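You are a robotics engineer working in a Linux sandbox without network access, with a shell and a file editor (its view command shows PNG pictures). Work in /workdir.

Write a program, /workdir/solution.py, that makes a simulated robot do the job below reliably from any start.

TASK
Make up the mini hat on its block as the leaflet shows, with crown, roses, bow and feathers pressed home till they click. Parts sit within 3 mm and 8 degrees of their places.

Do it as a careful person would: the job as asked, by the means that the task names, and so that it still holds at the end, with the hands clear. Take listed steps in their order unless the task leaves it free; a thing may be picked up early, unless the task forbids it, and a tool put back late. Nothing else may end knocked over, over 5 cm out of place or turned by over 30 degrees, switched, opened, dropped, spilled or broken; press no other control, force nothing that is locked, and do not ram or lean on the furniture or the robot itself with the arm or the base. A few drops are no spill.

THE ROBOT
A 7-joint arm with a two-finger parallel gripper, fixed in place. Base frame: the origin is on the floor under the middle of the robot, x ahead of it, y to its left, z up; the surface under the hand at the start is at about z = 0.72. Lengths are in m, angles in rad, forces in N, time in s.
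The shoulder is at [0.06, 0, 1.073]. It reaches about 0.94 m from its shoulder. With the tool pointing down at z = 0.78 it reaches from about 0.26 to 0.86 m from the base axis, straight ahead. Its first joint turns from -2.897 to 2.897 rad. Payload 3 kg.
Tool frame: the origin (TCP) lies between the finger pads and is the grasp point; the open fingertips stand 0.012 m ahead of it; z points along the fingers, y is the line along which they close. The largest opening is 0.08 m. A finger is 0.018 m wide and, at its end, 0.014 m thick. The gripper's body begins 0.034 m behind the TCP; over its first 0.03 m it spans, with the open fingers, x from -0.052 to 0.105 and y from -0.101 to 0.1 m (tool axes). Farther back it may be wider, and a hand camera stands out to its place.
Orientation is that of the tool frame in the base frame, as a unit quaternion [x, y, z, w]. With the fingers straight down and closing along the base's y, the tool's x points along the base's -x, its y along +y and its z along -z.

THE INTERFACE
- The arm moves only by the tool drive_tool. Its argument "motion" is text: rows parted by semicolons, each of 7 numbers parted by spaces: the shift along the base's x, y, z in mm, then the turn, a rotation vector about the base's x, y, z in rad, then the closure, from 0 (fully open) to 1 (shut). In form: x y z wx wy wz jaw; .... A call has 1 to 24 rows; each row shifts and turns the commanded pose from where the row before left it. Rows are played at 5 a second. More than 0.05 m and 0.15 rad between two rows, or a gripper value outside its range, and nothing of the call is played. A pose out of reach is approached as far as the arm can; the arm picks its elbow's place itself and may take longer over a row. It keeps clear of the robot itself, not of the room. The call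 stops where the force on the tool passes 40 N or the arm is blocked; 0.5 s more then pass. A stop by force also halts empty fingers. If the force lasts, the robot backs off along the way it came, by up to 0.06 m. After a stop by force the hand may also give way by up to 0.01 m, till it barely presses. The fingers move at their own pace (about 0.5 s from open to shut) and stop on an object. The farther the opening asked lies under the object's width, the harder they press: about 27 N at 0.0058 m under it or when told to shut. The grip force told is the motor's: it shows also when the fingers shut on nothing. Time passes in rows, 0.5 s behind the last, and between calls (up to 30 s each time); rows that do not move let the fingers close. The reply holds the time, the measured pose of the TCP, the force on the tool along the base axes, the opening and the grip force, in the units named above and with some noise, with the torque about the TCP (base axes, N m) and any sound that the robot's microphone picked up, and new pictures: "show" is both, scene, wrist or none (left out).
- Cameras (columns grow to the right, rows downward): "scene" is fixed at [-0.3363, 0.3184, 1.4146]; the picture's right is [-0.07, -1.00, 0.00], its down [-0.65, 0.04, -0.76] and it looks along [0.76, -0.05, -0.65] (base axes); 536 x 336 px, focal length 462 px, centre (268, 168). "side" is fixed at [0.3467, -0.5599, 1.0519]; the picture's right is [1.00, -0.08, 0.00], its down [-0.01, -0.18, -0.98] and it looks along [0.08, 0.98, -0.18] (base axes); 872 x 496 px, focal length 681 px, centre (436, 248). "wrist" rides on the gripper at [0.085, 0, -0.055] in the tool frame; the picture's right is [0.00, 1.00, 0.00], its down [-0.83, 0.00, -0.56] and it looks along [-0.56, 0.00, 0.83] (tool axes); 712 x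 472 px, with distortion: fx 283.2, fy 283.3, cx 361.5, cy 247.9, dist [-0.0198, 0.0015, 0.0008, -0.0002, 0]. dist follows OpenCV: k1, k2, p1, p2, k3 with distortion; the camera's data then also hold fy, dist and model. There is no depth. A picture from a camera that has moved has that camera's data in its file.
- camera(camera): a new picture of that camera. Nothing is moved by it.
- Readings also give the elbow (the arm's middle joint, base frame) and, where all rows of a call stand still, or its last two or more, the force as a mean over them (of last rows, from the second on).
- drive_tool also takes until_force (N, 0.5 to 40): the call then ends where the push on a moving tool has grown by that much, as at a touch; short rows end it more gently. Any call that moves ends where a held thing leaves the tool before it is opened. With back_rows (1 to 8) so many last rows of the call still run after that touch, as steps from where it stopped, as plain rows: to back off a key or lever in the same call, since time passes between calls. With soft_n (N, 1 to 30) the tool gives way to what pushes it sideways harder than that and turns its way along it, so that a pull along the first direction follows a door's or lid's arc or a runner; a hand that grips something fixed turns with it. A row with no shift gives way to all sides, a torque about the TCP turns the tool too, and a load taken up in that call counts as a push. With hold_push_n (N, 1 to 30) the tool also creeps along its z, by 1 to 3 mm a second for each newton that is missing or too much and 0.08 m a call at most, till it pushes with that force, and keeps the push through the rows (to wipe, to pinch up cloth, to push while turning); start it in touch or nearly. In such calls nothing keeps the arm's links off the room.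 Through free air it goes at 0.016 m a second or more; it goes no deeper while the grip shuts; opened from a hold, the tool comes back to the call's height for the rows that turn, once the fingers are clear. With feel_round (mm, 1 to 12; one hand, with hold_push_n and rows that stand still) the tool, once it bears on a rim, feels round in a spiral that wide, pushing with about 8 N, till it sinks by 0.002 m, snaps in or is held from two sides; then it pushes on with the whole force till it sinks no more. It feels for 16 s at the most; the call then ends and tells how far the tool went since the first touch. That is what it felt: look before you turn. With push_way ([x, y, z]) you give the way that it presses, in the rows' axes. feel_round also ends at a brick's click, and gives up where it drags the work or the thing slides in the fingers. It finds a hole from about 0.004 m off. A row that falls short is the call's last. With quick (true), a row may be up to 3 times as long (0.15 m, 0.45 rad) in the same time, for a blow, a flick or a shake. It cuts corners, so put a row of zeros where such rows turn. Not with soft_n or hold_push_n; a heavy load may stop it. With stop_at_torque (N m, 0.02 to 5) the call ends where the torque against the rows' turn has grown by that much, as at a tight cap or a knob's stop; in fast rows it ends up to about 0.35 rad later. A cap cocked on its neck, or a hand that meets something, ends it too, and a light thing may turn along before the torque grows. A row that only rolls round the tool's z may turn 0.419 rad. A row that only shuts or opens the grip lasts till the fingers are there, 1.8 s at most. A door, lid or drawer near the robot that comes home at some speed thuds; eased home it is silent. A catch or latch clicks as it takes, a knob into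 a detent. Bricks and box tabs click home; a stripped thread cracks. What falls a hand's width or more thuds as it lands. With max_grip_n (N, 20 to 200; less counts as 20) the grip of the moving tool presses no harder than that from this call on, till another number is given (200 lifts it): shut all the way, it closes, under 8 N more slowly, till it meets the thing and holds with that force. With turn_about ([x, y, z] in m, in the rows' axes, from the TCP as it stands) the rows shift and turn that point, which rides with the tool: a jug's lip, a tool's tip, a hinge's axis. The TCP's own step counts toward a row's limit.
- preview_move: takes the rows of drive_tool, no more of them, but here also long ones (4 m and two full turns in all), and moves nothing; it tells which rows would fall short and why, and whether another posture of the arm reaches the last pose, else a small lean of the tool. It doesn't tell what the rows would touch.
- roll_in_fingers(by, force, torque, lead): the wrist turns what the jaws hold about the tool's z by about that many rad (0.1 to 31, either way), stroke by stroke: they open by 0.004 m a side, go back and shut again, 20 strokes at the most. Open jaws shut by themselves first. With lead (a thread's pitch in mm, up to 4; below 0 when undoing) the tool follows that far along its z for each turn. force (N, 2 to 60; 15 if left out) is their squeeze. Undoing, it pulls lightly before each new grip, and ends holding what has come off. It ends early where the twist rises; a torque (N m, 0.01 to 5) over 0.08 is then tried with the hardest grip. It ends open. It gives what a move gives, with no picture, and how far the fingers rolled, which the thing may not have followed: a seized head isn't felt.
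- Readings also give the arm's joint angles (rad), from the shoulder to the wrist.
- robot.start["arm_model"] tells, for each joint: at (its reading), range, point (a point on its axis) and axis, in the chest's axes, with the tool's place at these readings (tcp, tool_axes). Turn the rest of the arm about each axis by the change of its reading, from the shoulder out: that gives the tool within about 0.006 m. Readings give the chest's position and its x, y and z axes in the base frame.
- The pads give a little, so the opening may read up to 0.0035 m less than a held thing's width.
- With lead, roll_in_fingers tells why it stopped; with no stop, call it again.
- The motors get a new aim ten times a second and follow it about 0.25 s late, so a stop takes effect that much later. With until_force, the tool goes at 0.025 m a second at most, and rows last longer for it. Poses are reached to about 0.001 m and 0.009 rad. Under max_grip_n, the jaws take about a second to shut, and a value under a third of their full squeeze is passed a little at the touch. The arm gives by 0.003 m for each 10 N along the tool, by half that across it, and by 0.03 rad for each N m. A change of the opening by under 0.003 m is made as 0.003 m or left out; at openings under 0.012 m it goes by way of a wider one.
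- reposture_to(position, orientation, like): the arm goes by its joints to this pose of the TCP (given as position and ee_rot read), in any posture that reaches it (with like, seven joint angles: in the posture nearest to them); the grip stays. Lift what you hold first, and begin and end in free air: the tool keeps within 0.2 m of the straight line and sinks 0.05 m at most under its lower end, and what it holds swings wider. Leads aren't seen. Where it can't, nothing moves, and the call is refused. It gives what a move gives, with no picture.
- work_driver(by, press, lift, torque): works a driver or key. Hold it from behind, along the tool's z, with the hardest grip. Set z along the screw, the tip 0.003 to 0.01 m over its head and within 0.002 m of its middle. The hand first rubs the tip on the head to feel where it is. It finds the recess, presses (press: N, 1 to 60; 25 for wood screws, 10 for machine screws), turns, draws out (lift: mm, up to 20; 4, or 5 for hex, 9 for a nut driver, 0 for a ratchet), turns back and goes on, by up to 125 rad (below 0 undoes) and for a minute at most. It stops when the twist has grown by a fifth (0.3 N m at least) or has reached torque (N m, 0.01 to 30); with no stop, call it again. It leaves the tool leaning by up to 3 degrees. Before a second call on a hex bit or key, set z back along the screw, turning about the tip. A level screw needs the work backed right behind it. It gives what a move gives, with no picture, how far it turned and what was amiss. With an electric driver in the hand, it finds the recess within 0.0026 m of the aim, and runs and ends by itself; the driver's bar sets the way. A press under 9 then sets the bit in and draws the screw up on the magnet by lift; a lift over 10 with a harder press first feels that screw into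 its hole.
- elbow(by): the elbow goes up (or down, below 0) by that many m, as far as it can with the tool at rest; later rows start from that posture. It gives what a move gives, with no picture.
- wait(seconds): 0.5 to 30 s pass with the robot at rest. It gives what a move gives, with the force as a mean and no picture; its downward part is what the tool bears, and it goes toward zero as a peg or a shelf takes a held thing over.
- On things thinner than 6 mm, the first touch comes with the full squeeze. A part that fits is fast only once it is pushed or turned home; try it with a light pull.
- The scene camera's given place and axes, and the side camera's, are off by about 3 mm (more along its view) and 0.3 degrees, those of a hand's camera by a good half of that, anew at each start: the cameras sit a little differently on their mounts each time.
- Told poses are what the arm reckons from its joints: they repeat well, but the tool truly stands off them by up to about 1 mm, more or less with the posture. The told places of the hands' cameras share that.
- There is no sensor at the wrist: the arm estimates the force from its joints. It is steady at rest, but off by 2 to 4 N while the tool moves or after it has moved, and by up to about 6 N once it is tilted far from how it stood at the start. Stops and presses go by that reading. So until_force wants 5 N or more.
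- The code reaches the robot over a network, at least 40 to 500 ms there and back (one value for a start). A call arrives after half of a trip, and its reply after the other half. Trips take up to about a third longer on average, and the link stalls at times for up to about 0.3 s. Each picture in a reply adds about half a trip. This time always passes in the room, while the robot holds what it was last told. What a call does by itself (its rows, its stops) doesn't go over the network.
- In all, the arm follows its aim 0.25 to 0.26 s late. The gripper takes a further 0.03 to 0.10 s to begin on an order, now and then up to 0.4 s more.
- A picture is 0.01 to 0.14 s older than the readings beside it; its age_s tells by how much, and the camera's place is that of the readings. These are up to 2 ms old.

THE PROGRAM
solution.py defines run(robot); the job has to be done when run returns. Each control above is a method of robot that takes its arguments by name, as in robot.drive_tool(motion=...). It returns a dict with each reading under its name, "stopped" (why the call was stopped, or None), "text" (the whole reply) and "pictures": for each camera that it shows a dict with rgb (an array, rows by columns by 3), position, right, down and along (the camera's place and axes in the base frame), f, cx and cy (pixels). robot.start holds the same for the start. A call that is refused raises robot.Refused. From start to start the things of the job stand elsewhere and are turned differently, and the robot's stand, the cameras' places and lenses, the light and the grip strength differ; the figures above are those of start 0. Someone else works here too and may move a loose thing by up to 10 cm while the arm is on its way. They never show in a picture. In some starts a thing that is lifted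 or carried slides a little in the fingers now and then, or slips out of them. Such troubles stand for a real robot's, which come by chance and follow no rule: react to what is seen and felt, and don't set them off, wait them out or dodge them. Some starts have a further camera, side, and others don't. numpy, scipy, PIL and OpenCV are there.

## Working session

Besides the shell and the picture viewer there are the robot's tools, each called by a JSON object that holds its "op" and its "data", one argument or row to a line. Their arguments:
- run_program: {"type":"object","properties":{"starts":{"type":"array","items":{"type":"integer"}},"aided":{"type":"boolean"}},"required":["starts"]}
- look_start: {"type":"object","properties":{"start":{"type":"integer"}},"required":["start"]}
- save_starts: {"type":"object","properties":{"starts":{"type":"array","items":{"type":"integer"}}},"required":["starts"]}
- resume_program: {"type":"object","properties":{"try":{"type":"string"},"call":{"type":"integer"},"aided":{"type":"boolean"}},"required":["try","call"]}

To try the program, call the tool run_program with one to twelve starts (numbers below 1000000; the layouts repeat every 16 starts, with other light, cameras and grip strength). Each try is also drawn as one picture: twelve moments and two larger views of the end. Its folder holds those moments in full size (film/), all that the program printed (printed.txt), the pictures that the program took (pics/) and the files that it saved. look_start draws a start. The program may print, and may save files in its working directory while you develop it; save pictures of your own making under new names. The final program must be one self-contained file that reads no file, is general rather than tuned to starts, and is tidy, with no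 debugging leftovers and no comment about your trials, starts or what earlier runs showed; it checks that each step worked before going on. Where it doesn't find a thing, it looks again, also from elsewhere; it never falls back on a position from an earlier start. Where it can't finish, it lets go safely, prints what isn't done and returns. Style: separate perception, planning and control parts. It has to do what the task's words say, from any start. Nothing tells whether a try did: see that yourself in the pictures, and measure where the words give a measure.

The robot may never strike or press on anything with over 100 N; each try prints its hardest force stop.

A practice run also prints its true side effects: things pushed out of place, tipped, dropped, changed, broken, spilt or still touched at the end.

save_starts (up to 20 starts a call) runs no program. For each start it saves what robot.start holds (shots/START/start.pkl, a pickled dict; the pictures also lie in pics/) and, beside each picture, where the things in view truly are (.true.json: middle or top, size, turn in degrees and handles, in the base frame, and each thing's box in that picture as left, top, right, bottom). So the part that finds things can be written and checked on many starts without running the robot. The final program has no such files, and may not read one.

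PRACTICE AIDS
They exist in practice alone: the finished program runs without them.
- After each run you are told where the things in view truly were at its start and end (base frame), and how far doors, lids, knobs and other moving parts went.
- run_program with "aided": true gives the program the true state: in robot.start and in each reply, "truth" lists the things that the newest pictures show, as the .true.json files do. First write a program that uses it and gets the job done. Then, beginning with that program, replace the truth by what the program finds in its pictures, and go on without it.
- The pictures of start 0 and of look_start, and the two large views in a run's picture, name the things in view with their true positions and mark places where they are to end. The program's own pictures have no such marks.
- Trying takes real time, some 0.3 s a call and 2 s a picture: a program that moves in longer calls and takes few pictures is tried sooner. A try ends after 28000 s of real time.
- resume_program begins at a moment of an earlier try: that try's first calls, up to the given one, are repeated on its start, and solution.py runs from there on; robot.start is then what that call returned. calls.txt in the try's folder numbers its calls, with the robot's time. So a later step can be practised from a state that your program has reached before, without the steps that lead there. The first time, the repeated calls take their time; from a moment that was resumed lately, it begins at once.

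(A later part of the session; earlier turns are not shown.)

```bash
cd /workdir && cat src/00_head.py src/10_models.py
```

```text
"""Makes up the mini hat on its block, in the order of the leaflet.

Sections: poses and part models, perception, planning, control, the job.
Lengths are in m, angles in rad, poses are 4x4 matrices in the base frame.
"""
import copy
from contextlib import suppress
from dataclasses import dataclass, field

import cv2
import numpy as np
from scipy.ndimage import gaussian_filter1d, minimum_filter1d
from scipy.spatial import ConvexHull, cKDTree
from scipy.spatial.transform import Rotation

MM = 0.001
DEG = np.pi / 180
TABLE_Z = 0.72
UP = np.array([0.0, 0.0, 1.0])
SHOULDER = np.array([0.06, 0.0, 1.073])
FINGERS_DOWN = np.diag([-1.0, 1.0, -1.0])


class Trouble(Exception):
    """A step did not work out."""


class Missed(Trouble):
    """The held part has not gone into its place."""


class Hopeless(Exception):
    """Trying again would not help."""


# ======================================================================================
# Poses
# ======================================================================================

def turn(vector):
    return Rotation.from_rotvec(vector).as_matrix()


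def rotvec(matrix):
    return Rotation.from_matrix(matrix).as_rotvec()


def pose(position=(0, 0, 0), axes=None):
    result = np.eye(4)
    result[:3, 3] = position
    if axes is not None:
        result[:3, :3] = axes
    return result


def upright(position, yaw=0.0):
    return pose(position, turn(UP * yaw))


def inverse(frame):
    return pose(-frame[:3, 3] @ frame[:3, :3], frame[:3, :3].T)


def apply(frame, points):
    return np.asarray(points) @ frame[:3, :3].T + frame[:3, 3]


def shifted(frame, shift):
    return pose(frame[:3, 3] + shift, frame[:3, :3])


def unit(vector):
    return vector / np.maximum(np.linalg.norm(vector, axis=-1, keepdims=True), 1e-12)


def heading(angle):
    return np.array([np.cos(angle), np.sin(angle), 0.0])


def wrap(angle, low=-np.pi):
    return (angle - low) % (2 * np.pi) + low


def swing(start, end):
    """Rotation vector of the shortest turn from one direction to another."""
    normal = np.cross(start, end)
    return unit(normal) * np.arctan2(np.linalg.norm(normal), start @ end)


def near(frame, other, distance, angle):
    return (np.linalg.norm((frame - other)[:3, 3]) < distance
            and np.linalg.norm(rotvec(frame[:3, :3] @ other[:3, :3].T)) < angle)


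def yaw_of(frame):
    axes = turn(swing(frame[:3, 2], UP)) @ frame[:3, :3]
    return np.arctan2(axes[1, 0], axes[0, 0])


def tilt_of(frame):
    return np.arccos(np.clip(frame[2, 2], -1, 1))


def bearing(point):
    """Direction from the shoulder to a point, seen from above."""
    return np.arctan2(point[1] - SHOULDER[1], point[0] - SHOULDER[0])


def tool_axes(yaw, lean=(0, 0, 0)):
    """Fingers down, turned by yaw about the vertical, then leaned by a rotation vector."""
    return turn(lean) @ turn(UP * yaw) @ FINGERS_DOWN


def tool_angles(tool):
    """Inverse of tool_axes; the yaw is unwrapped to the range that the last joint covers."""
    lean = swing(-UP, tool[:3, 2])
    axes = turn(-lean) @ tool[:3, :3] @ FINGERS_DOWN
    outward = bearing(tool[:3, 3])
    return outward + wrap(np.arctan2(axes[1, 0], axes[0, 0]) - outward, -2.355), lean


def glide(start, end, step, turn_step=0.135):
    """Tool poses after start up to end: a straight line that turns the way the wrist can."""
    (yaw0, lean0), (yaw1, lean1) = tool_angles(start), tool_angles(end)
    shift = end[:3, 3] - start[:3, 3]
    angle = np.hypot(yaw1 - yaw0, np.linalg.norm(lean1 - lean0))
    count = int(max(1, np.ceil(np.linalg.norm(shift) / step), np.ceil(angle / turn_step)))
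    return [pose(start[:3, 3] + shift * s, tool_axes(yaw0 + (yaw1 - yaw0) * s, lean0 + (lean1 - lean0) * s))
            for s in np.arange(1, count + 1) / count]


# ======================================================================================
# Shapes of the parts and of the hand (given in mm, kept in m)
# ======================================================================================

class Piece:
    """A convex solid of one colour."""

    def __init__(self, colour, corners):
        self.colour = colour
        self.corners = np.array(corners, float) * MM
        self.hull = ConvexHull(self.corners)
        self.planes = np.unique(self.hull.equations.round(6), axis=0)
        self.middle = self.corners.mean(0)
        self.radius = np.linalg.norm(self.corners - self.middle, axis=1).max()

    def entry(self, eye, ends, grow=0.0):
        """Share of the way from eye to each end at which the ray enters; inf where it misses."""
        result = np.full(len(ends), np.inf)
        near = np.linalg.norm(np.cross(unit(ends - eye), self.middle - eye), axis=1) < self.radius + 2 * grow
        height = self.planes[:, :3] @ eye + self.planes[:, 3] - grow
        rate = (ends[near] - eye) @ self.planes[:, :3].T + 1e-15
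        crossing = -height / rate
        enter = np.where(rate < 0, crossing, 0).max(1)
        result[near] = np.where(enter < np.where(rate > 0, crossing, np.inf).min(1), enter, np.inf)
        return result

    def skin(self, spacing):
        """Points spread over the surface."""
        faces = self.corners[self.hull.simplices]
        areas = np.linalg.norm(np.cross(faces[:, 1] - faces[:, 0], faces[:, 2] - faces[:, 0]), axis=1) / 2
        faces = np.repeat(faces, np.ceil(5 * areas / spacing ** 2).astype(int), axis=0)
        weights = np.random.default_rng(0).dirichlet((1, 1, 1), len(faces))
        return np.vstack([self.corners, np.einsum('ij,ijk->ik', weights, faces)])


@dataclass
class Handle:
    """A place where the fingers can close on a part."""
    middle: tuple
    width: float
    spins: range = range(0, 360, 15)    # the closing lines that it offers, in degrees from the part's y
    skew: int = 0       # for a part that lies on its side: degrees by which the closing line is off square to it
    slant: int = 0      # degrees by which the fingers had better be pitched
    cost: float = 0.0
    seats: bool = True  # False if it only serves to lay the part down another way

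    def __post_init__(self):
        self.middle, self.width = np.array(self.middle) * MM, self.width * MM


@dataclass(eq=False)
class Part:
    name: str
    pieces: list
    rings: list = field(default_factory=list)   # circles on top faces: x, y, z, radius
    handles: list = field(default_factory=list)
    rests: tuple = ((0, 0),)                    # ways of lying, the usual one first: leans about x and y in degrees
    period: float = 0.0                         # turn about z that leaves it unchanged; 0 if round
    lead: float = 0.0                           # how far it travels into or onto its seat
    drop: float = 0.0                           # how much of that it slides by its own weight
    clicks: bool = False

    def __post_init__(self):
        self.rests = [turn(np.array([*leans, 0]) * DEG) for leans in self.rests]
        self.corners = np.vstack([piece.corners for piece in self.pieces])
        self.middle = (self.corners.min(0) + self.corners.max(0)) / 2
        self.radius = np.linalg.norm(self.corners - self.middle, axis=1).max()
        spacing = 2.5 * MM if self.radius < 0.06 else 4 * MM
        self.skin = thinned(np.vstack([piece.skin(spacing) for piece in self.pieces]), spacing)


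def thinned(points, spacing):
    """The first point of each cell of a grid."""
    return points[np.unique(np.floor(points / spacing), axis=0, return_index=True)[1]]


def circle(x, y, z, radius, count):
    angles = np.arange(count) * 2 * np.pi / count
    return np.c_[x + radius * np.cos(angles), y + radius * np.sin(angles), np.full(count, z)]


def lathe(colour, profile, x=0.0, y=0.0):
    sides = int(np.clip(8 * np.sqrt(max(radius for radius, _ in profile)), 12, 72))
    return Piece(colour, np.vstack([circle(x, y, z, radius, sides) for radius, z in profile]))


def box(colour, xs, ys, zs):
    return Piece(colour, [(x, y, z) for x in xs for y in ys for z in zs])


def tube(colour, inner, outer, height, count=24):
    angles = np.arange(count + 1) * 2 * np.pi / count
    return [Piece(colour, [heading(a) * r + UP * z for a in ends for r in (inner, outer) for z in (0, height)])
            for ends in zip(angles, angles[1:])]


def stem():
    return lathe('green', [(1.2, -9), (1.8, -8), (1.8, 0)])


def make_rose(colour):
    bloom = lathe(colour, [(8.5, 3.5), (12.6, 7), (13.7, 14), (11.3, 16.8), (4.5, 19)])
    return Part(colour + ' rose', [bloom, lathe('green', [(4.5, 0), (5, 3.5)]), stem()],
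                handles=[Handle((0, 0, 11), 27)], rests=((0, 0), (0, 52), (0, 90), (0, 105), (0, 180)), lead=9 * MM, clicks=True)


def make_bow():
    sections = [(4, 2.9, 4.8, 12.4), (14, 5.5, 2.5, 16.6), (16.6, 4, 4.1, 16.1)]
    wings = [Piece('blue', [(side * x, y, z) for x, half, *zs in sections for y in (-half, half) for z in zs])
             for side in (-1, 1)]
    knot = lathe('blue', [(4, 0), (5.6, 3), (5.6, 13), (4, 16.3)])
    return Part('bow', [knot, *wings, stem()], handles=[Handle((0, 0, 9), 12, (0, 180)), *[Handle((0, y, 10), 33, (90, 270), cost=1, seats=False) for y in (-2, 2)]],
                rests=((0, 0), (0, 38), (90, 0), (0, 90), (105, 0), (0, 180)), period=np.pi, lead=9 * MM, clicks=True)


def make_feather(name):
    blades = [[(-2.5, 16), (2.2, 16), (-6.5, 30), (6.5, 30), (-8.2, 48), (13.6, 48)],
              [(-8.2, 48), (13.6, 48), (-6.3, 64), (20, 64), (0.7, 73), (22.8, 73), (8.7, 78), (21, 78), (16.5, 79.3)]]
    vane = [Piece('vane', [(x, y, z) for x, z in blade for y in (-0.2, 0.2)]) for blade in blades]
    ferrule = lathe('brass', [(5.5, 0), (5.5, 11.5), (5.2, 14.3), (3, 16.2)])
    return Part(name, [ferrule, *vane, stem()], handles=[Handle((3, 0, 52), 3, (0, 180)), Handle((5, 0, 62), 3, (0, 180), cost=0.4),
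                *[Handle((0, y, 11), 11, (90, 270) if y else (0, 180), cost=1, seats=False) for y in (-2, 0, 2)]],
                rests=((94, 0), (-94, 0), (0, 77)), period=2 * np.pi, lead=9 * MM, clicks=True)


SOCKETS = {name: heading(angle * DEG)[:2] * 52 for name, angle in (
    ('red rose', 195), ('pink rose', 245), ('yellow rose', 295), ('bow', 345),
    ('left feather', 145), ('right feather', 35))}
RACK_HOLES = [(x, y, 44) for x in (-30, 30) for y in (-90, -30, 30, 90)]

BLOCK = Part('block', [lathe('brown', [(62, 20.7), (62, 28)]), lathe('black', [(61.5, 0), (61.5, 8.4)]),
                       lathe('brown', [(17.5, 28), (17.5, 49), (12.5, 58)])], rings=[(0, 0, 58.1, 3.28)])
RACK = Part('rack', [box('wood', (-55, 55), (-115, 115), (0, 44))], period=np.pi)
BRIM = Part('brim', [lathe('straw', [(75.3, 3.4), (75.3, 3.6)]), lathe('any', [(80, 0), (80, 3.4)]),
                     lathe('straw', [(22, 3.5), (22, 15), (20.5, 18.4)]),
                     *[lathe('green', [(5.45, 3.5), (5.45, 14.3)], *at) for at in SOCKETS.values()]],
            rings=[(0, 0, 18.4, 18.1), *[(*at, 14.3, 2.37) for at in SOCKETS.values()]],
            handles=[Handle((0, 0, 11), 44), *[Handle((*at, 11.5), 11, cost=1.5) for at in SOCKETS.values()]], period=2 * np.pi, lead=30 * MM)
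# Pads that are upright on the crown's thin wall can wedge in it, so it is held aslant.
CROWN = Part('crown', [lathe('straw', [(25.5, 0), (25.5, 42.2), (22.2, 46)])],
             rings=[(0, 0, 46.1, 4.5), (0, 0, 46.1, 2.0)], handles=[Handle((0, 0, 31), 51, slant=18)], 
             rests=((0, 0), (0, 90), (0, 180)), lead=26.5 * MM, clicks=True)
BAND = Part('band', tube('purple', 26.65, 29.3, 13.3), handles=[Handle((0, 0, 7), 58.5)], lead=45 * MM)
PIN = Part('pin', [lathe('pearl', [(4, -10), (6.3, -6), (7.5, -1), (7.3, 2.5), (5.8, 6.5), (3.5, 9), (1, 10)]),
                   lathe('steel', [(0.6, -45), (1.25, -44), (1.25, -10)])],
           handles=[Handle((0, 0, 0), 15 + abs(skew) / 30, range(0, 360, 6), skew, cost=(skew / 40) ** 2, seats=not skew)
                    for skew in (0, 20, -20, 38, -38, 52, -52, 63, -63, 72, -72, 79, -79)],
           rests=((0, 81.5),), lead=35 * MM, drop=5 * MM)
ROSES = [make_rose(colour) for colour in ('red', 'pink', 'yellow')]
BOW = make_bow()
FEATHERS = [make_feather(name) for name in ('left feather', 'right feather')]
TRIMMINGS = [*ROSES, BOW, *FEATHERS]


def seat_of(part):
    """The thing that a part goes on, and the part's pose there."""
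    if part is BRIM:
        return BLOCK, pose(UP * 28 * MM)
    if part is PIN:
        return CROWN, pose(UP * 56 * MM)
    if part in TRIMMINGS:
        return BRIM, pose(np.array([*SOCKETS[part.name], 14.3]) * MM)
    return BRIM, pose(UP * (3.5 if part is CROWN else 4) * MM)


def finger_boxes(gap):
    """Lowest and highest corners of the boxes round both fingers, in tool axes."""
    inner = gap / 2 / MM
    right = [((-9.5, inner, -8), (9.5, inner + 15.5, 12.5)), ((-11, inner + 1, -34), (11, inner + 27, -8))]
    left = [((low[0], -high[1], low[2]), (high[0], -low[1], high[2])) for low, high in right]
    return np.array(right + left) * MM


BODY_BOXES = np.array([((-22, -102, -60), (22, 102, -34)), ((-29, -104, -130), (29, 104, -60)),
                       ((-52, -22, -100), (-22, 22, -47)), ((22, -17, -110), (108, 17, -48)),
                       ((-60, -60, -290), (60, 60, -110))]) * MM
```

```bash
cd /workdir && cat src/20_views.py src/30_fit.py
```

```text
# ======================================================================================
# Perception: pictures of the hand camera
# ======================================================================================

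CAMERA_PITCH = np.arctan2(85, 125)
CAMERA_MOUNT = pose((0.085, 0, -0.055), turn((0, -CAMERA_PITCH, 0)) @ turn(UP * np.pi / 2))

# Hue in the plane of log(R/G) and log(B/G) with its tolerance, least and greatest saturation.
COLOURS = {
    'brown': (-42, 10, 0.25, 0.75), 'straw': (-71, 8, 0.25, 0.8), 'wood': (-61, 6, 0.3, 1.1),
    'purple': (68, 16, 0.25, 1.3), 'blue': (128, 14, 0.3, 1.8), 'green': (-125, 20, 0.25, 1.3),
    'red': (0, 12, 0.55, 1.8), 'pink': (17, 16, 0.25, 0.62), 'yellow': (-80, 8, 0.55, 1.8),
    'brass': (-67, 7, 0.75, 2.2)}


@dataclass
class Lens:
    """What is peculiar to the hand camera: where it truly sits, and its colour cast."""
    mount: np.ndarray
    white: np.ndarray


class View:
    def __init__(self, picture, gap, lens):
        self.rgb, self.gap, self.lens = picture['rgb'], gap, lens
        axes = Rotation.from_matrix(np.array([picture[k] for k in ('right', 'down', 'along')]).T).as_matrix()
        self.tool = pose(picture['position'], axes) @ inverse(CAMERA_MOUNT)
        self.focal = np.array([picture['f'], picture.get('fy', picture['f'])])
        self.centre = np.array([picture['cx'], picture['cy']]) - 0.5
        self.distortion = picture.get('dist', np.zeros(5))
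        self.image = self.rgb.astype(np.float32)
        self.maps = {}

    @property
    def camera(self):
        return self.tool @ self.lens.mount

    def project(self, points):
        """Pixels of points; those behind the camera or far out of its field go off the picture."""
        local = apply(inverse(self.camera), points)
        depth = np.maximum(local[..., 2], 1e-4)
        x, y = np.clip(local[..., 0] / depth, -2, 2), np.clip(local[..., 1] / depth, -2, 2)
        k1, k2, p1, p2, k3 = self.distortion
        r = x * x + y * y
        gain = 1 + r * (k1 + r * (k2 + r * k3))
        bent = [x * gain + 2 * p1 * x * y + p2 * (r + 2 * x * x), y * gain + p1 * (r + 2 * y * y) + 2 * p2 * x * y]
        return np.stack(bent, -1) * self.focal + self.centre

    def pixel_rates(self, points, directions):
        """Pixels that each point moves along a direction of the picture, per m along the base axes."""
        camera = self.camera
        local = apply(inverse(camera), points)
        slope = np.sum(directions * local[:, :2], 1) / local[:, 2]
        return np.c_[directions, -slope] @ camera[:3, :3].T * (self.focal[0] / local[:, 2:])

    def free(self):
        """1 where the picture shows something else than the fingers."""
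        if 'free' not in self.maps:
            mask = np.ones(self.rgb.shape[:2], np.uint8)
            for low, high in finger_boxes(self.gap):
                corners = np.array(np.meshgrid(*zip(low - MM * np.array([1, 0, 0]), high))).reshape(3, -1).T
                self.blank(mask, apply(self.tool, corners))
            mask[int(self.project(apply(self.tool, (0.032, 0, -0.034)))[1]):] = 0
            mask[:2] = mask[-2:] = mask[:, :2] = mask[:, -2:] = 0
            self.maps['free'] = cv2.erode(mask, np.ones((3, 3))).astype(np.float32)
        return self.maps['free']

    def uncovered(self, things, floor=TABLE_Z):
        """1 where the picture shows neither the fingers nor a piece of the things that stands over the floor."""
        mask = self.free().copy()
        for corners in (apply(frame, piece.corners) for part, frame in things for piece in part.pieces):
            if corners[:, 2].max() > floor + 2 * MM:
                self.blank(mask, corners)
        return mask

    def blank(self, mask, corners):
        cv2.fillConvexPoly(mask, cv2.convexHull(self.project(corners).round().astype(np.int32)), 0)

    def likeness(self, colour, pixels):
        """How well each of a table of pixels has that colour, from 0 to 1."""
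        if colour not in self.maps:
            light = np.log(cv2.GaussianBlur(self.image, (0, 0), 0.9) + 4)
            tint = light[..., ::2] - light[..., 1:2] - self.lens.white.astype(np.float32)
            saturation = np.hypot(tint[..., 0], tint[..., 1])
            if colour in COLOURS:
                hue, tolerance, least, most = COLOURS[colour]
                off = wrap(np.arctan2(tint[..., 1], tint[..., 0]) - hue * DEG) / (tolerance * DEG)
                excess = np.log((saturation + 1e-6) / np.clip(saturation, least, most)) / 0.2
                result = np.exp(-0.5 * (off ** 4 / 2 + excess ** 2))
            else:
                result = np.exp(-0.5 * (saturation / 0.2) ** 4)
            if colour == 'pearl':
                # On the grey table it stands out by being lighter; elsewhere by having no colour.
                chequer = np.indices(result.shape).sum(0) % 2 * 255
                greys = np.where(result > 0.5, light[..., 1] * 45, chequer).astype(np.uint8)
                lighter = np.maximum(light[..., 1] - cv2.medianBlur(greys, 61) / 45 - 0.04, 0)
                result *= np.minimum((lighter + np.maximum(0.4 - cv2.blur(result, (91, 91)), 0)) / 0.2, 1)
            self.maps[colour] = (result * 255).astype(np.uint8)
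        return sample(self.maps[colour], pixels) / 255


def sample(image, pixels):
    """Values of a picture at a table of pixels; 0 outside of it."""
    return cv2.remap(image, pixels.astype(np.float32), None, cv2.INTER_LINEAR)


def edge_profiles(view, pixels, normals, reach):
    """Steps along the normals through the pixels, and the change of colour per pixel at each step."""
    steps = np.arange(-reach - 2, reach + 2.01, 0.5)
    line = pixels[:, None] + normals[:, None] * steps[:, None]
    along = normals[:, None, ::-1] * (1, -1)
    colours = sum(sample(view.image, line + along * k) for k in (-1, 0, 1)) / 3
    change = 2 * gaussian_filter1d(colours, 1.3, axis=1, order=1)
    change /= colours.mean((1, 2), keepdims=True) + 15
    clear = minimum_filter1d(sample(view.free(), line), 5, axis=1)
    return steps[4:-4], change[:, 4:-4], clear[:, 4:-4]


def nearest_edges(steps, strength, reach):
    """Place and strength of the most likely edge of each profile."""
    inner = strength[:, 1:-1]
    peaks = inner * (inner >= strength[:, :-2]) * (inner > strength[:, 2:])
    best = np.argmax(np.sqrt(peaks) * np.exp(-0.5 * (steps[1:-1] / (0.7 * reach)) ** 2), axis=1)
    rows = np.arange(len(best))
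    before, peak, after = (strength[rows, best + k] for k in range(3))
    fraction = np.clip(0.5 * (before - after) / np.minimum(before - 2 * peak + after, -1e-9), -1, 1)
    return steps[best + 1] + 0.5 * fraction, peaks[rows, best]


def calibrate(picture, gap):
    """The camera's colour cast from the light fingers, and its true place from the dark pads' edges."""
    lens = Lens(CAMERA_MOUNT.copy(), np.zeros(2))
    view = View(picture, gap, lens)
    shanks = np.array([[(11, side * (gap / 2 / MM + 16 + k), -20 - k) for k in range(-4, 5)] for side in (-1, 1)])
    light = np.log(sample(cv2.blur(view.image, (5, 5)), view.project(apply(view.tool, shanks * MM))) + 4)
    lens.white = np.median(light[..., ::2] - light[..., 1:2], axis=(0, 1)) + (0.02, 0.03)

    corners = np.array([(7.83, 3.85, 10.29), (7.83, 9.85, 10.29), (10.22, 8.74, -4.98),
                        (-6.8, 7.52, -6.65), (-6.8, 2.52, -6.65)]) * MM + (0, gap / 2, 0)
    points, outward = [], []
    for side in (-1, 1):
        chain = apply(view.tool, corners * (1, side, 1))
        for start, end in zip(chain, chain[1:]):
            points.append(start + (end - start) * np.linspace(0.2, 0.8, 10)[:, None])
            across = unit(np.diff(view.project([start, end]), axis=0))[:, ::-1] * (side, -side)
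            outward.append(np.repeat(across, 10, axis=0))
    points, outward = np.vstack(points), np.vstack(outward)
    view.maps['free'] = np.ones(view.rgb.shape[:2], np.float32)
    for reach in (20, 8, 3, 2):
        steps, change, _ = edge_profiles(view, view.project(points), outward, reach)
        strength = np.maximum(change.sum(2), 0)
        rates = -view.pixel_rates(points, outward) @ view.tool[:3, :3]
        if reach > 3:
            shift = best_guess(steps, np.sqrt(strength), rates, np.full(3, reach * 0.13 * MM))
        else:
            shift = robust_step(rates, *nearest_edges(steps, strength, reach), np.full(3, 5 * MM), np.zeros(3))
        lens.mount[:3, 3] += shift
    return lens


def best_guess(steps, evidence, rates, spread):
    """Of many random small moves, the one that brings the most outline points onto edges."""
    evidence = gaussian_filter1d(evidence, max(1.5, len(steps) / 30), axis=1)
    evidence[:, [0, -1]] = evidence.mean() / 2
    generator, best = np.random.default_rng(0), np.zeros(len(spread))
    for scale in (1, 0.4, 0.15):
        moves = np.vstack([best, best + generator.normal(size=(400, len(spread))) * spread * scale])
        index = np.clip((moves @ rates.T - steps[0]) * 2 + 0.5, 0, len(steps) - 1).astype(int)
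        merit = evidence[np.arange(len(rates)), index].mean(1)
        best = moves[np.argmax(merit * (1 - 0.015 * np.sum((moves / (spread + 1e-12)) ** 2, axis=1)))]
    return best


def robust_step(rates, offsets, strength, spread, gone):
    """Least-squares move onto the edges found, held back by what is known of the pose."""
    trust = strength / (strength + 0.04) * min(1, 60 / len(rates))
    scaled, move = rates * spread, np.zeros(len(spread))
    for width in (2, 1, 0.6, 0.6):
        weights = trust / (1 + ((scaled @ move - offsets) / width) ** 2) ** 2
        normal = (scaled.T * weights) @ scaled + np.eye(len(spread))
        move = np.linalg.solve(normal, scaled.T @ (weights * offsets) - gone / (spread + 1e-12))
    return move * spread


# ======================================================================================
# Perception: fitting a part's outline to pictures
# ======================================================================================

@dataclass
class Fit:
    pose: np.ndarray
    support: float = 0.0    # share of the outline that lies on edges
    colour: float = 0.0     # how well the colours within the outline agree
    seen: int = 0           # outline points in sight

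    def merit(self):
        return self.support * np.sqrt(self.colour) * min(1, self.seen / 25)


def spread(x=0.0, y=0.0, z=0.0, about_x=0.0, about_y=0.0, about_z=0.0):
    """How far a pose may be off, from mm and degrees."""
    return np.array([x * MM, y * MM, z * MM, about_x * DEG, about_y * DEG, about_z * DEG])


def trace(points, pixels):
    """Evenly spaced points of a closed line, and its outward normals in the picture."""
    sides = np.roll(pixels, -1, axis=0) - pixels
    ends = np.cumsum(np.linalg.norm(sides, axis=1))
    count = int(np.clip(ends[-1] / 3, 8, 90))
    at = (np.arange(count) + 0.5) * ends[-1] / count
    index = np.minimum(np.searchsorted(ends, at), len(ends) - 1)
    back = ((ends[index] - at) / np.maximum(np.linalg.norm(sides[index], axis=1), 1e-9))[:, None]
    clockwise = np.sign(np.sum(pixels[:, 0] * sides[:, 1] - pixels[:, 1] * sides[:, 0]))
    return (points[index] * back + points[(index + 1) % len(points)] * (1 - back),
            unit(sides[index, ::-1] * (1, -1)) * clockwise)


def outline(part, frame, view, others=()):
    """Visible outline of a part: points in the base frame, normals and colours ('' for rings)."""
    eye = apply(inverse(frame), view.camera[:3, 3])
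    lines = []
    for piece in part.pieces:
        pixels = view.project(apply(frame, piece.corners))
        rim = cv2.convexHull(pixels.astype(np.float32), returnPoints=False)[:, 0]
        lines.append((*trace(piece.corners[rim], pixels[rim]), piece.colour))
    for ring in part.rings:
        points = circle(*ring, 96) * MM
        if eye[2] > points[0, 2]:
            lines.append((*trace(points, view.project(apply(frame, points))), ''))
    points = apply(frame, np.vstack([line[0] for line in lines]))
    normals = np.vstack([line[1] for line in lines])
    colours = np.concatenate([[line[2]] * len(line[0]) for line in lines])

    rates = view.pixel_rates(points, normals)
    beside = points + (colours != '')[:, None] * rates / np.maximum(np.sum(rates ** 2, 1, keepdims=True), 1)
    beside = apply(inverse(frame), beside)
    front = 1 - 0.7 * MM / np.linalg.norm(beside - eye, axis=1)
    shown = sample(view.free(), view.project(points)[None])[0] > 0.99
    for piece in part.pieces:
        entry = piece.entry(eye, beside)
        shown &= (entry > front) & (np.isinf(entry) | (colours != piece.colour))
    for other, other_frame in others:
        eye, ends = apply(inverse(other_frame), view.camera[:3, 3]), apply(inverse(other_frame), points)
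        if np.linalg.norm(np.cross(unit(ends - eye), other.middle - eye), axis=1).min() < other.radius + MM:
            for piece in other.pieces:
                shown &= piece.entry(eye, ends, 0.5 * MM) > front - 0.005
    return points[shown], normals[shown], colours[shown]


def colour_profiles(view, pixels, normals, colours, steps):
    """Likeness to the outline's colour just inside and just outside of each step."""
    inside, outside = np.ones((2, len(pixels), len(steps)))
    for colour in set(colours) - {'', 'any'}:
        rows = colours == colour
        for result, offset in ((inside, -1.5), (outside, 2.5)):
            line = pixels[rows, None] + normals[rows, None] * (steps + offset)[:, None]
            result[rows] = view.likeness(colour, line)
    return inside, outside


def fit(part, start, views, doubt, others=(), axes=np.eye(3), pivot=None):
    """The pose near start at which the part's outline best matches the views.

    doubt is the spread of the shifts along and the turns about the given axes through the pivot.
    """
    pivot = part.middle if pivot is None else pivot
    frame, gone, result = start, np.zeros(6), Fit(start)
    for reach in (None, 3, 2, 1.5):
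        centre = apply(frame, pivot)
        lines = [(view, *outline(part, frame, view, others)) for view in views]
        lines = [line for line in lines if len(line[1]) > 2]
        if not lines:
            return Fit(start)
        rates = []
        for view, points, normals, _ in lines:
            shifts = view.pixel_rates(points, normals)
            rates.append(np.c_[shifts @ axes, np.cross(points - centre, shifts) @ axes])
        rates = np.vstack(rates)
        wide = reach or int(np.clip(2.5 * np.linalg.norm(rates * doubt, axis=1).mean() + 3, 4, 45))
        profiles = []
        for view, points, normals, colours in lines:
            pixels = view.project(points)
            steps, change, clear = edge_profiles(view, pixels, normals, wide)
            profiles.append([np.linalg.norm(change, axis=2) * (clear > 0.5),
                             *colour_profiles(view, pixels, normals, colours, steps)])
        strength, inside, outside = np.concatenate(profiles, axis=1)
        if reach is None:
            evidence = strength / (strength + 0.08) * (0.25 + inside * (1 - 0.6 * outside))
            move = best_guess(steps, evidence, rates, doubt)
        else:
            offsets, peaks = nearest_edges(steps, strength * (0.5 + 0.5 * inside), reach)
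            move = robust_step(rates, offsets, peaks, doubt, gone)
            on_edge = np.exp(-0.5 * ((rates @ move - offsets) / 0.8) ** 2) * peaks ** 2 / (peaks ** 2 + 0.025 ** 2)
            coloured = ~np.isin(np.concatenate([line[3] for line in lines]), ('', 'any'))
            result = Fit(start, on_edge.mean(), np.sum(inside[coloured, len(steps) // 2 - 1]) / max(coloured.sum(), 1),
                         len(rates))
        gone = gone + move
        frame = pose(centre + axes @ move[:3], turn(axes @ move[3:])) @ pose(-centre) @ frame
    result.pose = frame
    return result
```

```bash
cd /workdir && cat src/40_search.py
```

```text
# ======================================================================================
# Perception: finding the parts, and whatever else stands about
# ======================================================================================

CELL = 3 * MM
HUNCH, FAIR, SURE = 0.2, 0.36, 0.52     # merits of a fit: worth a look, enough where a part is expected, enough anywhere


def resting(part, rest, yaw, place, floor=TABLE_Z):
    """Pose of a part that lies on a level floor, with its first piece over the place."""
    axes = turn(UP * yaw) @ rest
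    position = np.array([*place[:2], 0]) - axes @ part.pieces[0].middle
    position[2] = floor - (part.corners @ axes[2]).min()
    return pose(position, axes)


def likeness_at(views, colour, points, others=(), floor=TABLE_Z):
    """Likeness of a table of points to a colour, in the views where nothing hides them; nearer views count more."""
    total, weight = 0.0, 1.0
    for view in views:
        pixels = view.project(points)
        share = sample(view.uncovered(others, floor), pixels) / np.linalg.norm(points - view.camera[:3, 3], axis=-1) ** 4
        total, weight = total + share * view.likeness(colour, pixels), weight + share
    return (total / weight).astype(np.float32)


def response(likeness, part, frame):
    """For each cell, by how much the likeness within the part's plan exceeds that on its brightest side."""
    half = int(part.radius / CELL) + 18
    plan = np.zeros((2 * half + 1,) * 2, np.uint8)
    for piece in part.pieces:
        if piece.colour == part.pieces[0].colour:
            cells = (apply(frame, piece.corners)[:, :2] / CELL + half).round().astype(np.int32)
            cv2.fillConvexPoly(plan, cv2.convexHull(cells), 1)
    border = cv2.dilate(plan, cv2.getStructuringElement(cv2.MORPH_ELLIPSE, (11, 11))) - cv2.dilate(plan, np.ones((3, 3)))
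    smear = max(np.ptp(apply(frame, part.pieces[0].corners)[:, 2]) - 0.018, MM) / 2.5
    sides = np.floor(np.arctan2(*(np.indices(plan.shape) - half)) / (60 * DEG)) % 6
    inside, *outside = (cv2.filter2D(likeness, -1, cv2.GaussianBlur(area / area.sum(), (0, 0), smear / CELL))
                        for area in [plan] + [border * (sides == side) for side in range(6)])
    return inside - 0.4 * (np.max(outside, 0) + np.mean(outside, 0))


def yaws_of(part, axes, step=15 * DEG):
    """The turns about the vertical that tell apart the poses of a part that leans like those axes."""
    period = part.period if abs(axes[2, 2]) > np.cos(5 * DEG) else 2 * np.pi
    return np.arange(0, max(period - 1e-6, 1e-6), step)


def likely_poses(part, rest, views, others, centre, radius, floor, vacant):
    """The poses at which the views show most of the part's colour in the part's shape."""
    frames = [resting(part, rest, yaw, (0, 0), floor) for yaw in yaws_of(part, rest, (6 if part is RACK else 45) * DEG)]
    ticks = np.arange(-radius - part.radius, radius + part.radius, CELL)
    height = apply(frames[0], part.pieces[0].middle)[2]
    points = np.stack(np.meshgrid(centre[0] + ticks, centre[1] + ticks, height), -1)[:, :, 0]
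    likeness = likeness_at(views, part.pieces[0].colour, points, others, floor)
    likeness = cv2.morphologyEx(likeness, cv2.MORPH_CLOSE, np.ones((int(0.15 * part.radius / CELL) * 2 + 1,) * 2))
    responses = np.array([response(likeness, part, frame) for frame in frames])
    best = responses.max(0)
    peaks = np.argwhere((best == cv2.dilate(best, np.ones((11, 11)))) & (best > 0.1))
    peaks = sorted((at for at in map(tuple, peaks) if vacant(points[at])), key=lambda at: -best[at])
    return [shifted(frames[responses[:, at[0], at[1]].argmax()], points[at] * (1, 1, 0))
            for at in peaks[:6] if best[at] > 0.4 * best[peaks[0]]]


def best_views(part, frame, views, others, count=3):
    """The views that show most of the part's outline."""
    def worth(view):
        return len(outline(part, frame, view, others)[0]) / np.linalg.norm(view.camera[:3, 3] - frame[:3, 3])
    return sorted(views, key=worth, reverse=True)[:count]


def best_of(part, starts, views, others, shift):
    """The best fit from rough poses that may be off by shift mm, at any turn about the vertical."""
    def level_fit(start, seen_in, shift, about):
        about *= len(yaws_of(part, start)) > 1
        return fit(part, start, seen_in, spread(shift, shift, about_z=about), others, pivot=pivot)

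    pivot, close, best = part.pieces[0].middle, min(shift, 1.5), Fit(np.eye(4))
    for start in starts:
        seen_in = best_views(part, start, views, others)
        rough = level_fit(start, seen_in, shift, 4).pose
        centre = apply(rough, pivot)
        turned = max((level_fit(upright(centre, yaw) @ pose(-centre) @ rough, seen_in, close, 7)
                      for yaw in yaws_of(part, rough)), key=Fit.merit)
        for doubt in (close, max(close, shift / 2)):
            found = level_fit(turned.pose, seen_in, doubt, 3)
            found.support *= min(1, found.seen / 60)
            best = max(best, found, key=Fit.merit)
        if best.merit() > SURE + 0.15:
            break
    return best


def matched_points(left, right):
    """Points in space that two views from side by side agree on."""
    base = right.camera[:3, 3] - left.camera[:3, 3]
    down = unit(np.cross(left.camera[:3, 2] + right.camera[:3, 2], base))
    focal, (columns, rows) = left.focal[0], np.meshgrid(np.arange(-430, 430), np.arange(-240, 240))
    rays = np.dstack([columns / focal, rows / focal, np.ones(rows.shape)]) @ [unit(base), down, np.cross(unit(base), down)]
    images, free = [], []
    for view in (left, right):
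        pixels = view.project(view.camera[:3, 3] + rays).astype(np.float32)
        images.append(cv2.remap(cv2.GaussianBlur(view.rgb, (0, 0), 0.8), pixels, None, cv2.INTER_LINEAR,
                                borderMode=cv2.BORDER_REPLICATE))
        free.append(cv2.erode(sample(view.free(), pixels), np.ones((11, 11))) > 0.5)
    matcher = cv2.StereoSGBM_create(0, 160, 5, P1=600, P2=2400, disp12MaxDiff=1, uniquenessRatio=15,
                                    speckleWindowSize=60, speckleRange=1)
    disparity = matcher.compute(*images) / 16
    texture = cv2.blur(np.abs(cv2.Sobel(images[0].mean(2), -1, 1, 0)) / 8, (3, 3))
    row, column = np.nonzero((disparity > 10) & free[0] & (texture > 2))
    disparity = disparity[row, column]
    points = left.camera[:3, 3] + rays[row, column] * (focal * np.linalg.norm(base) / disparity)[:, None]
    return points[free[1][row, np.maximum(column - disparity.round().astype(int), 0)]]


def raised_points(views):
    """Points over the table on which at least two pairs of neighbouring views agree."""
    clouds = []
    for left, right in zip(views, views[1:]):
        if left.camera[:3, 2] @ right.camera[:3, 2] > np.cos(20 * DEG):
            points = matched_points(left, right)
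            clouds.append(thinned(points[abs(points[:, 2] - TABLE_Z - 0.17) < 0.158], 3 * MM))
    points = np.vstack([np.zeros((0, 3)), *clouds])
    votes = sum(cKDTree(cloud).query(points, distance_upper_bound=8 * MM)[0] < 1 for cloud in clouds)
    return points[votes >= 2]


def flattened(points):
    """The points, with those about the largest sloping plane (the leaflet) moved onto it."""
    tall, best = points[points[:, 2] > TABLE_Z + 0.05], []
    for first, second, third in np.random.default_rng(0).choice(tall, (300, 3)) if len(tall) else ():
        normal = unit(np.cross(second - first, third - first))
        if 0.3 < abs(normal[2]) < 0.9:
            best = max(best, tall[abs((tall - first) @ normal) < 4 * MM], key=len)
    if len(best) < 300:
        return points
    normal = np.linalg.svd(best - best.mean(0), full_matrices=False)[2][2]
    level, off = unit(np.cross(normal, UP)), (points - best.mean(0)) @ normal
    low, high = np.percentile(best @ level, (1, 99))
    onto = (abs(off) < 0.025) & (points @ level > low - 0.02) & (points @ level < high + 0.02)
    points = points - np.outer(off * onto, normal)
    return points[points[:, 2] > TABLE_Z]


def clutter_of(points, known):
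    """The points that belong to no known thing, smoothed, with the gaps in their surface closed."""
    points = points[cKDTree(known).query(points, distance_upper_bound=0.02)[0] > 1]
    points = points[cKDTree(points[points[:, 2] > TABLE_Z + 0.028]).query(points)[0] < 0.02]
    points = flattened(points)
    groups = cKDTree(points).query_ball_point(thinned(points, 5 * MM), 0.012)
    points = thinned(np.array([points[group].mean(0) for group in groups if len(group) >= 8]).reshape(-1, 3), 5 * MM)
    points = points[cKDTree(points).query_ball_point(points, 0.02, return_length=True) >= 6]
    cell, half = 8 * MM, 160
    heights = np.zeros((2 * half + 1,) * 2, np.float32)
    np.maximum.at(heights, tuple((points[:, :2] / cell).round().astype(int).clip(-half, half).T + half), points[:, 2])
    closed = cv2.morphologyEx(heights, cv2.MORPH_CLOSE, np.ones((5, 5)))
    gaps = (closed > 0) & (heights == 0)
    return np.vstack([points, np.c_[(np.argwhere(gaps) - half) * cell, closed[gaps] - cell]])


def held_pose(part, in_hand, handle, view):
    """Pose of a held part in the tool frame; it counts as having slid down only if that fits clearly better."""
    def fitted(sunk, doubt, axes):
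        return fit(part, shifted(start, -UP * sunk), [view], doubt, (), axes, handle.middle)

    start, closing = view.tool @ in_hand, view.tool[:3, 1]
    level = unit(np.cross(closing, UP))
    downhill = np.c_[level, closing, np.cross(level, closing)]
    plainness = np.linalg.norm(np.cross(UP, unit(apply(start, handle.middle) - view.camera[:3, 3])))
    best = fitted(0, spread(0.8, 0.4, 0.4, 0.5, 0.7, 3 if part is PIN else 1), view.tool[:3, :3])
    for sunk in np.arange(0, part.corners[:, 2].max() - handle.middle[2] + 0.014, 0.007):
        if sunk == 0 or best.merit() < SURE:
            slid = fitted(sunk, spread(0.6, 0.4, 3 * plainness ** 2 + 0.3, 2, 8, 3), downhill)
            if slid.merit() > max(best.merit() + 0.15, SURE * (sunk > 0)):
                best = slid
    return inverse(view.tool) @ best.pose


class World:
    """Where the things are, as far as the pictures have told."""

    def __init__(self):
        self.poses = {}
        self.seated = []                    # the parts that are on the hat
        self.raised = np.zeros((0, 3))      # points over the table, of known things and others
        self.clutter = np.zeros((0, 3))
        self.on_table = []                  # points known to lie on the table
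        self.hunches = {}                   # places of doubtful finds

    def others(self, part):
        return [(other, frame) for other, frame in self.poses.items() if other is not part]

    def skins(self, without=None):
        return np.vstack([np.zeros((1, 3))] + [apply(frame, part.skin) for part, frame in self.others(without)])

    def note(self, part, frame):
        """Takes a new pose over; the hat moves as a whole, and the rack with what stands in it."""
        if part in self.poses and (part in (BLOCK, RACK) or part in self.seated):
            change = frame @ inverse(self.poses[part])
            for other in [p for p in TRIMMINGS if self.in_rack(p)] if part is RACK else [BLOCK, *self.seated]:
                self.poses[other] = change @ self.poses[other]
        self.poses[part] = frame

    def holes(self):
        return apply(self.poses[RACK], np.array(RACK_HOLES) * MM) if RACK in self.poses else np.zeros((0, 3))

    def free_holes(self, part):
        return [hole for hole in self.holes() if part in TRIMMINGS
                and all(np.linalg.norm(hole - frame[:3, 3]) > 0.02 for _, frame in self.others(part))]

    def hole_at(self, frame):
        return next((hole for hole in self.holes() if near(frame, pose(hole), 6 * MM, np.inf)), None)

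    def in_rack(self, part):
        return part in self.poses and self.hole_at(self.poses[part]) is not None

    def seat(self, part):
        base, seat = seat_of(part)
        return self.poses[base] @ seat

    def map_table(self, views, centre):
        """Starts afresh with the large things that lie on the table, and with whatever else stands there."""
        self.poses = {part: self.poses[part] for part in [BLOCK, *self.seated] if self.seated}
        self.clutter, self.hunches = np.zeros((0, 3)), {}
        self.add((RACK, BLOCK, BRIM, CROWN, BAND), views, centre)
        self.on_table += [point for part, frame in self.poses.items() for point in apply(frame, part.corners)]
        self.raised = raised_points(views)
        self.clutter = clutter_of(self.raised, self.skins())

    def add_small_parts(self, views, centre):
        self.add(FEATHERS, views, centre)
        for feather in filter(self.in_rack, FEATHERS):
            # Only the feathers show which way round the rack stands.
            if self.poses[feather][:3, 0] @ self.poses[RACK][:3, 0] < 0:
                self.poses[RACK] = self.poses[RACK] @ upright((0, 0, 0), np.pi)
        self.add(TRIMMINGS, views, centre)
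        self.clutter = clutter_of(self.raised, self.skins())
        self.add([PIN], views, centre)

    def add(self, parts, views, centre):
        for part in parts:
            if part not in self.poses:
                found = self.search(part, views, centre, 0.55)
                if found.merit() > FAIR:
                    self.poses[part] = found.pose
                if HUNCH < found.merit() < SURE and not self.in_rack(part):
                    self.hunches[part] = apply(found.pose, part.middle)

    def find_hat(self, views, centre):
        """Looks for the brim on its block, with all that sits on it."""
        back = inverse(self.poses[BRIM])
        hat = Part('hat', [Piece(piece.colour, apply(back @ self.poses[part], piece.corners) / MM)
                           for part in self.seated for piece in part.pieces], BRIM.rings, period=2 * np.pi)
        others = [(part, frame) for part, frame in self.others(BLOCK) if part not in self.seated]
        starts = likely_poses(hat, np.eye(3), views, others, centre, 0.2, self.poses[BRIM][2, 3], lambda point: True)
        found = best_of(hat, starts, views, others, 10)
        if found.merit() > FAIR:
            self.note(BRIM, found.pose)
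        return found.merit() > FAIR

    def find_again(self, part, views, centre):
        """Looks round centre for a part that may have been moved or have fallen; True if it is found."""
        if self.seated and part in (BLOCK, *self.seated):
            return self.find_hat(views, centre)
        if part in TRIMMINGS and RACK in self.poses and np.linalg.norm(self.poses[RACK][:3, 3] - centre) < 0.15:
            if not self.confirm(RACK, views):
                self.find_again(RACK, views, centre)
        found = self.search(part, views, centre, 0.2)
        if found.merit() < SURE and part not in (BLOCK, RACK):
            found = max(found, *self.search_fallen(part, views, centre), key=Fit.merit)
        expected = np.vstack([self.holes(), self.poses.get(part, np.eye(4))[:3, 3]])
        anywhere = (FAIR + SURE) / 2 if part in TRIMMINGS else SURE
        if found.merit() < (FAIR if np.linalg.norm(expected - found.pose[:3, 3], axis=1).min() < 0.015 else anywhere):
            if found.merit() > FAIR:
                self.hunches[part] = apply(found.pose, part.middle)
            return False
        self.note(part, found.pose)
        return True

    def search(self, part, views, centre, radius):
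        """Looks for a part as it is laid out: a trimming in the holes of the rack, anything else on the table."""
        if part in TRIMMINGS:
            return self.search_rack(part, views)
        return self.search_top(part, part.rests[0], None, views, centre, radius)

    def search_fallen(self, part, views, centre):
        """The best fits of a part that has dropped into its seat, or any way up onto the table or a larger thing."""
        if seat_of(part)[0] in (BLOCK, *self.seated) and BLOCK in self.poses:
            yield best_of(part, [self.seat(part)], views, self.others(part), 1.5)
        for under in (None, RACK, BRIM, CROWN):
            if under is None or under in self.poses and under.radius > part.radius:
                for rest in part.rests:
                    yield self.search_top(part, rest, under, views, centre, 0.2)

    def search_top(self, part, rest, under, views, centre, radius):
        """Looks round centre for a part that rests in a given way on a thing's top, or on the table."""
        def vacant(point):
            covered = plan.query(point[:2])[0] < 5 * MM
            return covered == bool(under) and 0.26 < np.linalg.norm((point - SHOULDER)[:2]) < 0.95

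        others = self.others(part)
        plan = cKDTree((apply(self.poses[under], under.skin) if under else np.vstack([self.skins(part), self.clutter]))[:, :2])
        floor = self.poses[under][2, 3] + under.pieces[0].corners[:, 2].max() if under else TABLE_Z
        starts = likely_poses(part, rest, views, others, centre, radius, floor, vacant)
        return best_of(part, starts, views, others, max(6, 160 * part.radius))

    def search_rack(self, part, views):
        piece, others = part.pieces[0], self.others(part)
        starts = [upright(hole, yaw_of(self.poses[RACK])) for hole in self.free_holes(part)]
        core = 0.6 * piece.corners + 0.4 * piece.middle
        starts.sort(key=lambda start: -likeness_at(views, piece.colour, apply(start, core)[None]).mean())
        return best_of(part, starts[:2], views, others, 1.5)

    def sighted(self, part, start, views, shift, rise):
        """The pose of a part that should be within some mm of start; None if the views don't bear that out."""
        about = 3 * (len(yaws_of(part, start)) > 1)
        found = Fit(start)
        for wider in (1, 3):
            if found.merit() < SURE:
                doubt = spread(shift * wider, shift * wider, rise, about_z=about * wider ** 0.5)
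                other = fit(part, start, views, doubt, self.others(part), pivot=part.pieces[0].middle)
                found = other if other.merit() > found.merit() + 0.05 else found
        # Close up, shade and gloss spoil the colours of small parts; plain parts have to show a clear outline.
        support, colour = (0.39, 0.45) if part is BRIM else (0.39, 0.15) if part in (PIN, *TRIMMINGS) else (0.49, 0.3)
        return found.pose if found.support * min(1, found.seen / 25) > support and found.colour > colour else None

    def confirm(self, part, views):
        """Brings a pose up to date from close views; False if the part isn't about there."""
        # In the shallow view onto the seated crown, an error of height would pass for a large one of place.
        rise = 1.5 if part is CROWN and part in self.seated else 0.0 if part is RACK else 0.4
        found = self.sighted(part, self.poses[part], views, 2, rise)
        if found is not None:
            self.note(part, found)
        return found is not None

    def confirm_seated(self, part, views):
        """Whether a part that was let go at its seat now sits there."""
        base, seat = seat_of(part)[0], self.seat(part)
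        found = self.sighted(part, shifted(self.poses[part], UP * (seat - self.poses[part])[2, 3]), views, 0.8, 3)
        off = np.full(3, np.inf) if found is None else (found - seat)[:3, 3]
        if abs(off[2]) < 3 * MM and np.linalg.norm(off) < 0.012:
            # The large parts show where the block has been pushed to.
            pushed = off * (1, 1, 0) * (part in (BRIM, CROWN, BAND))
            self.note(base, shifted(self.poses[base], pushed))
            self.poses[part] = shifted(found, pushed - off)
            self.seated.append(part)
        return part in self.seated
```

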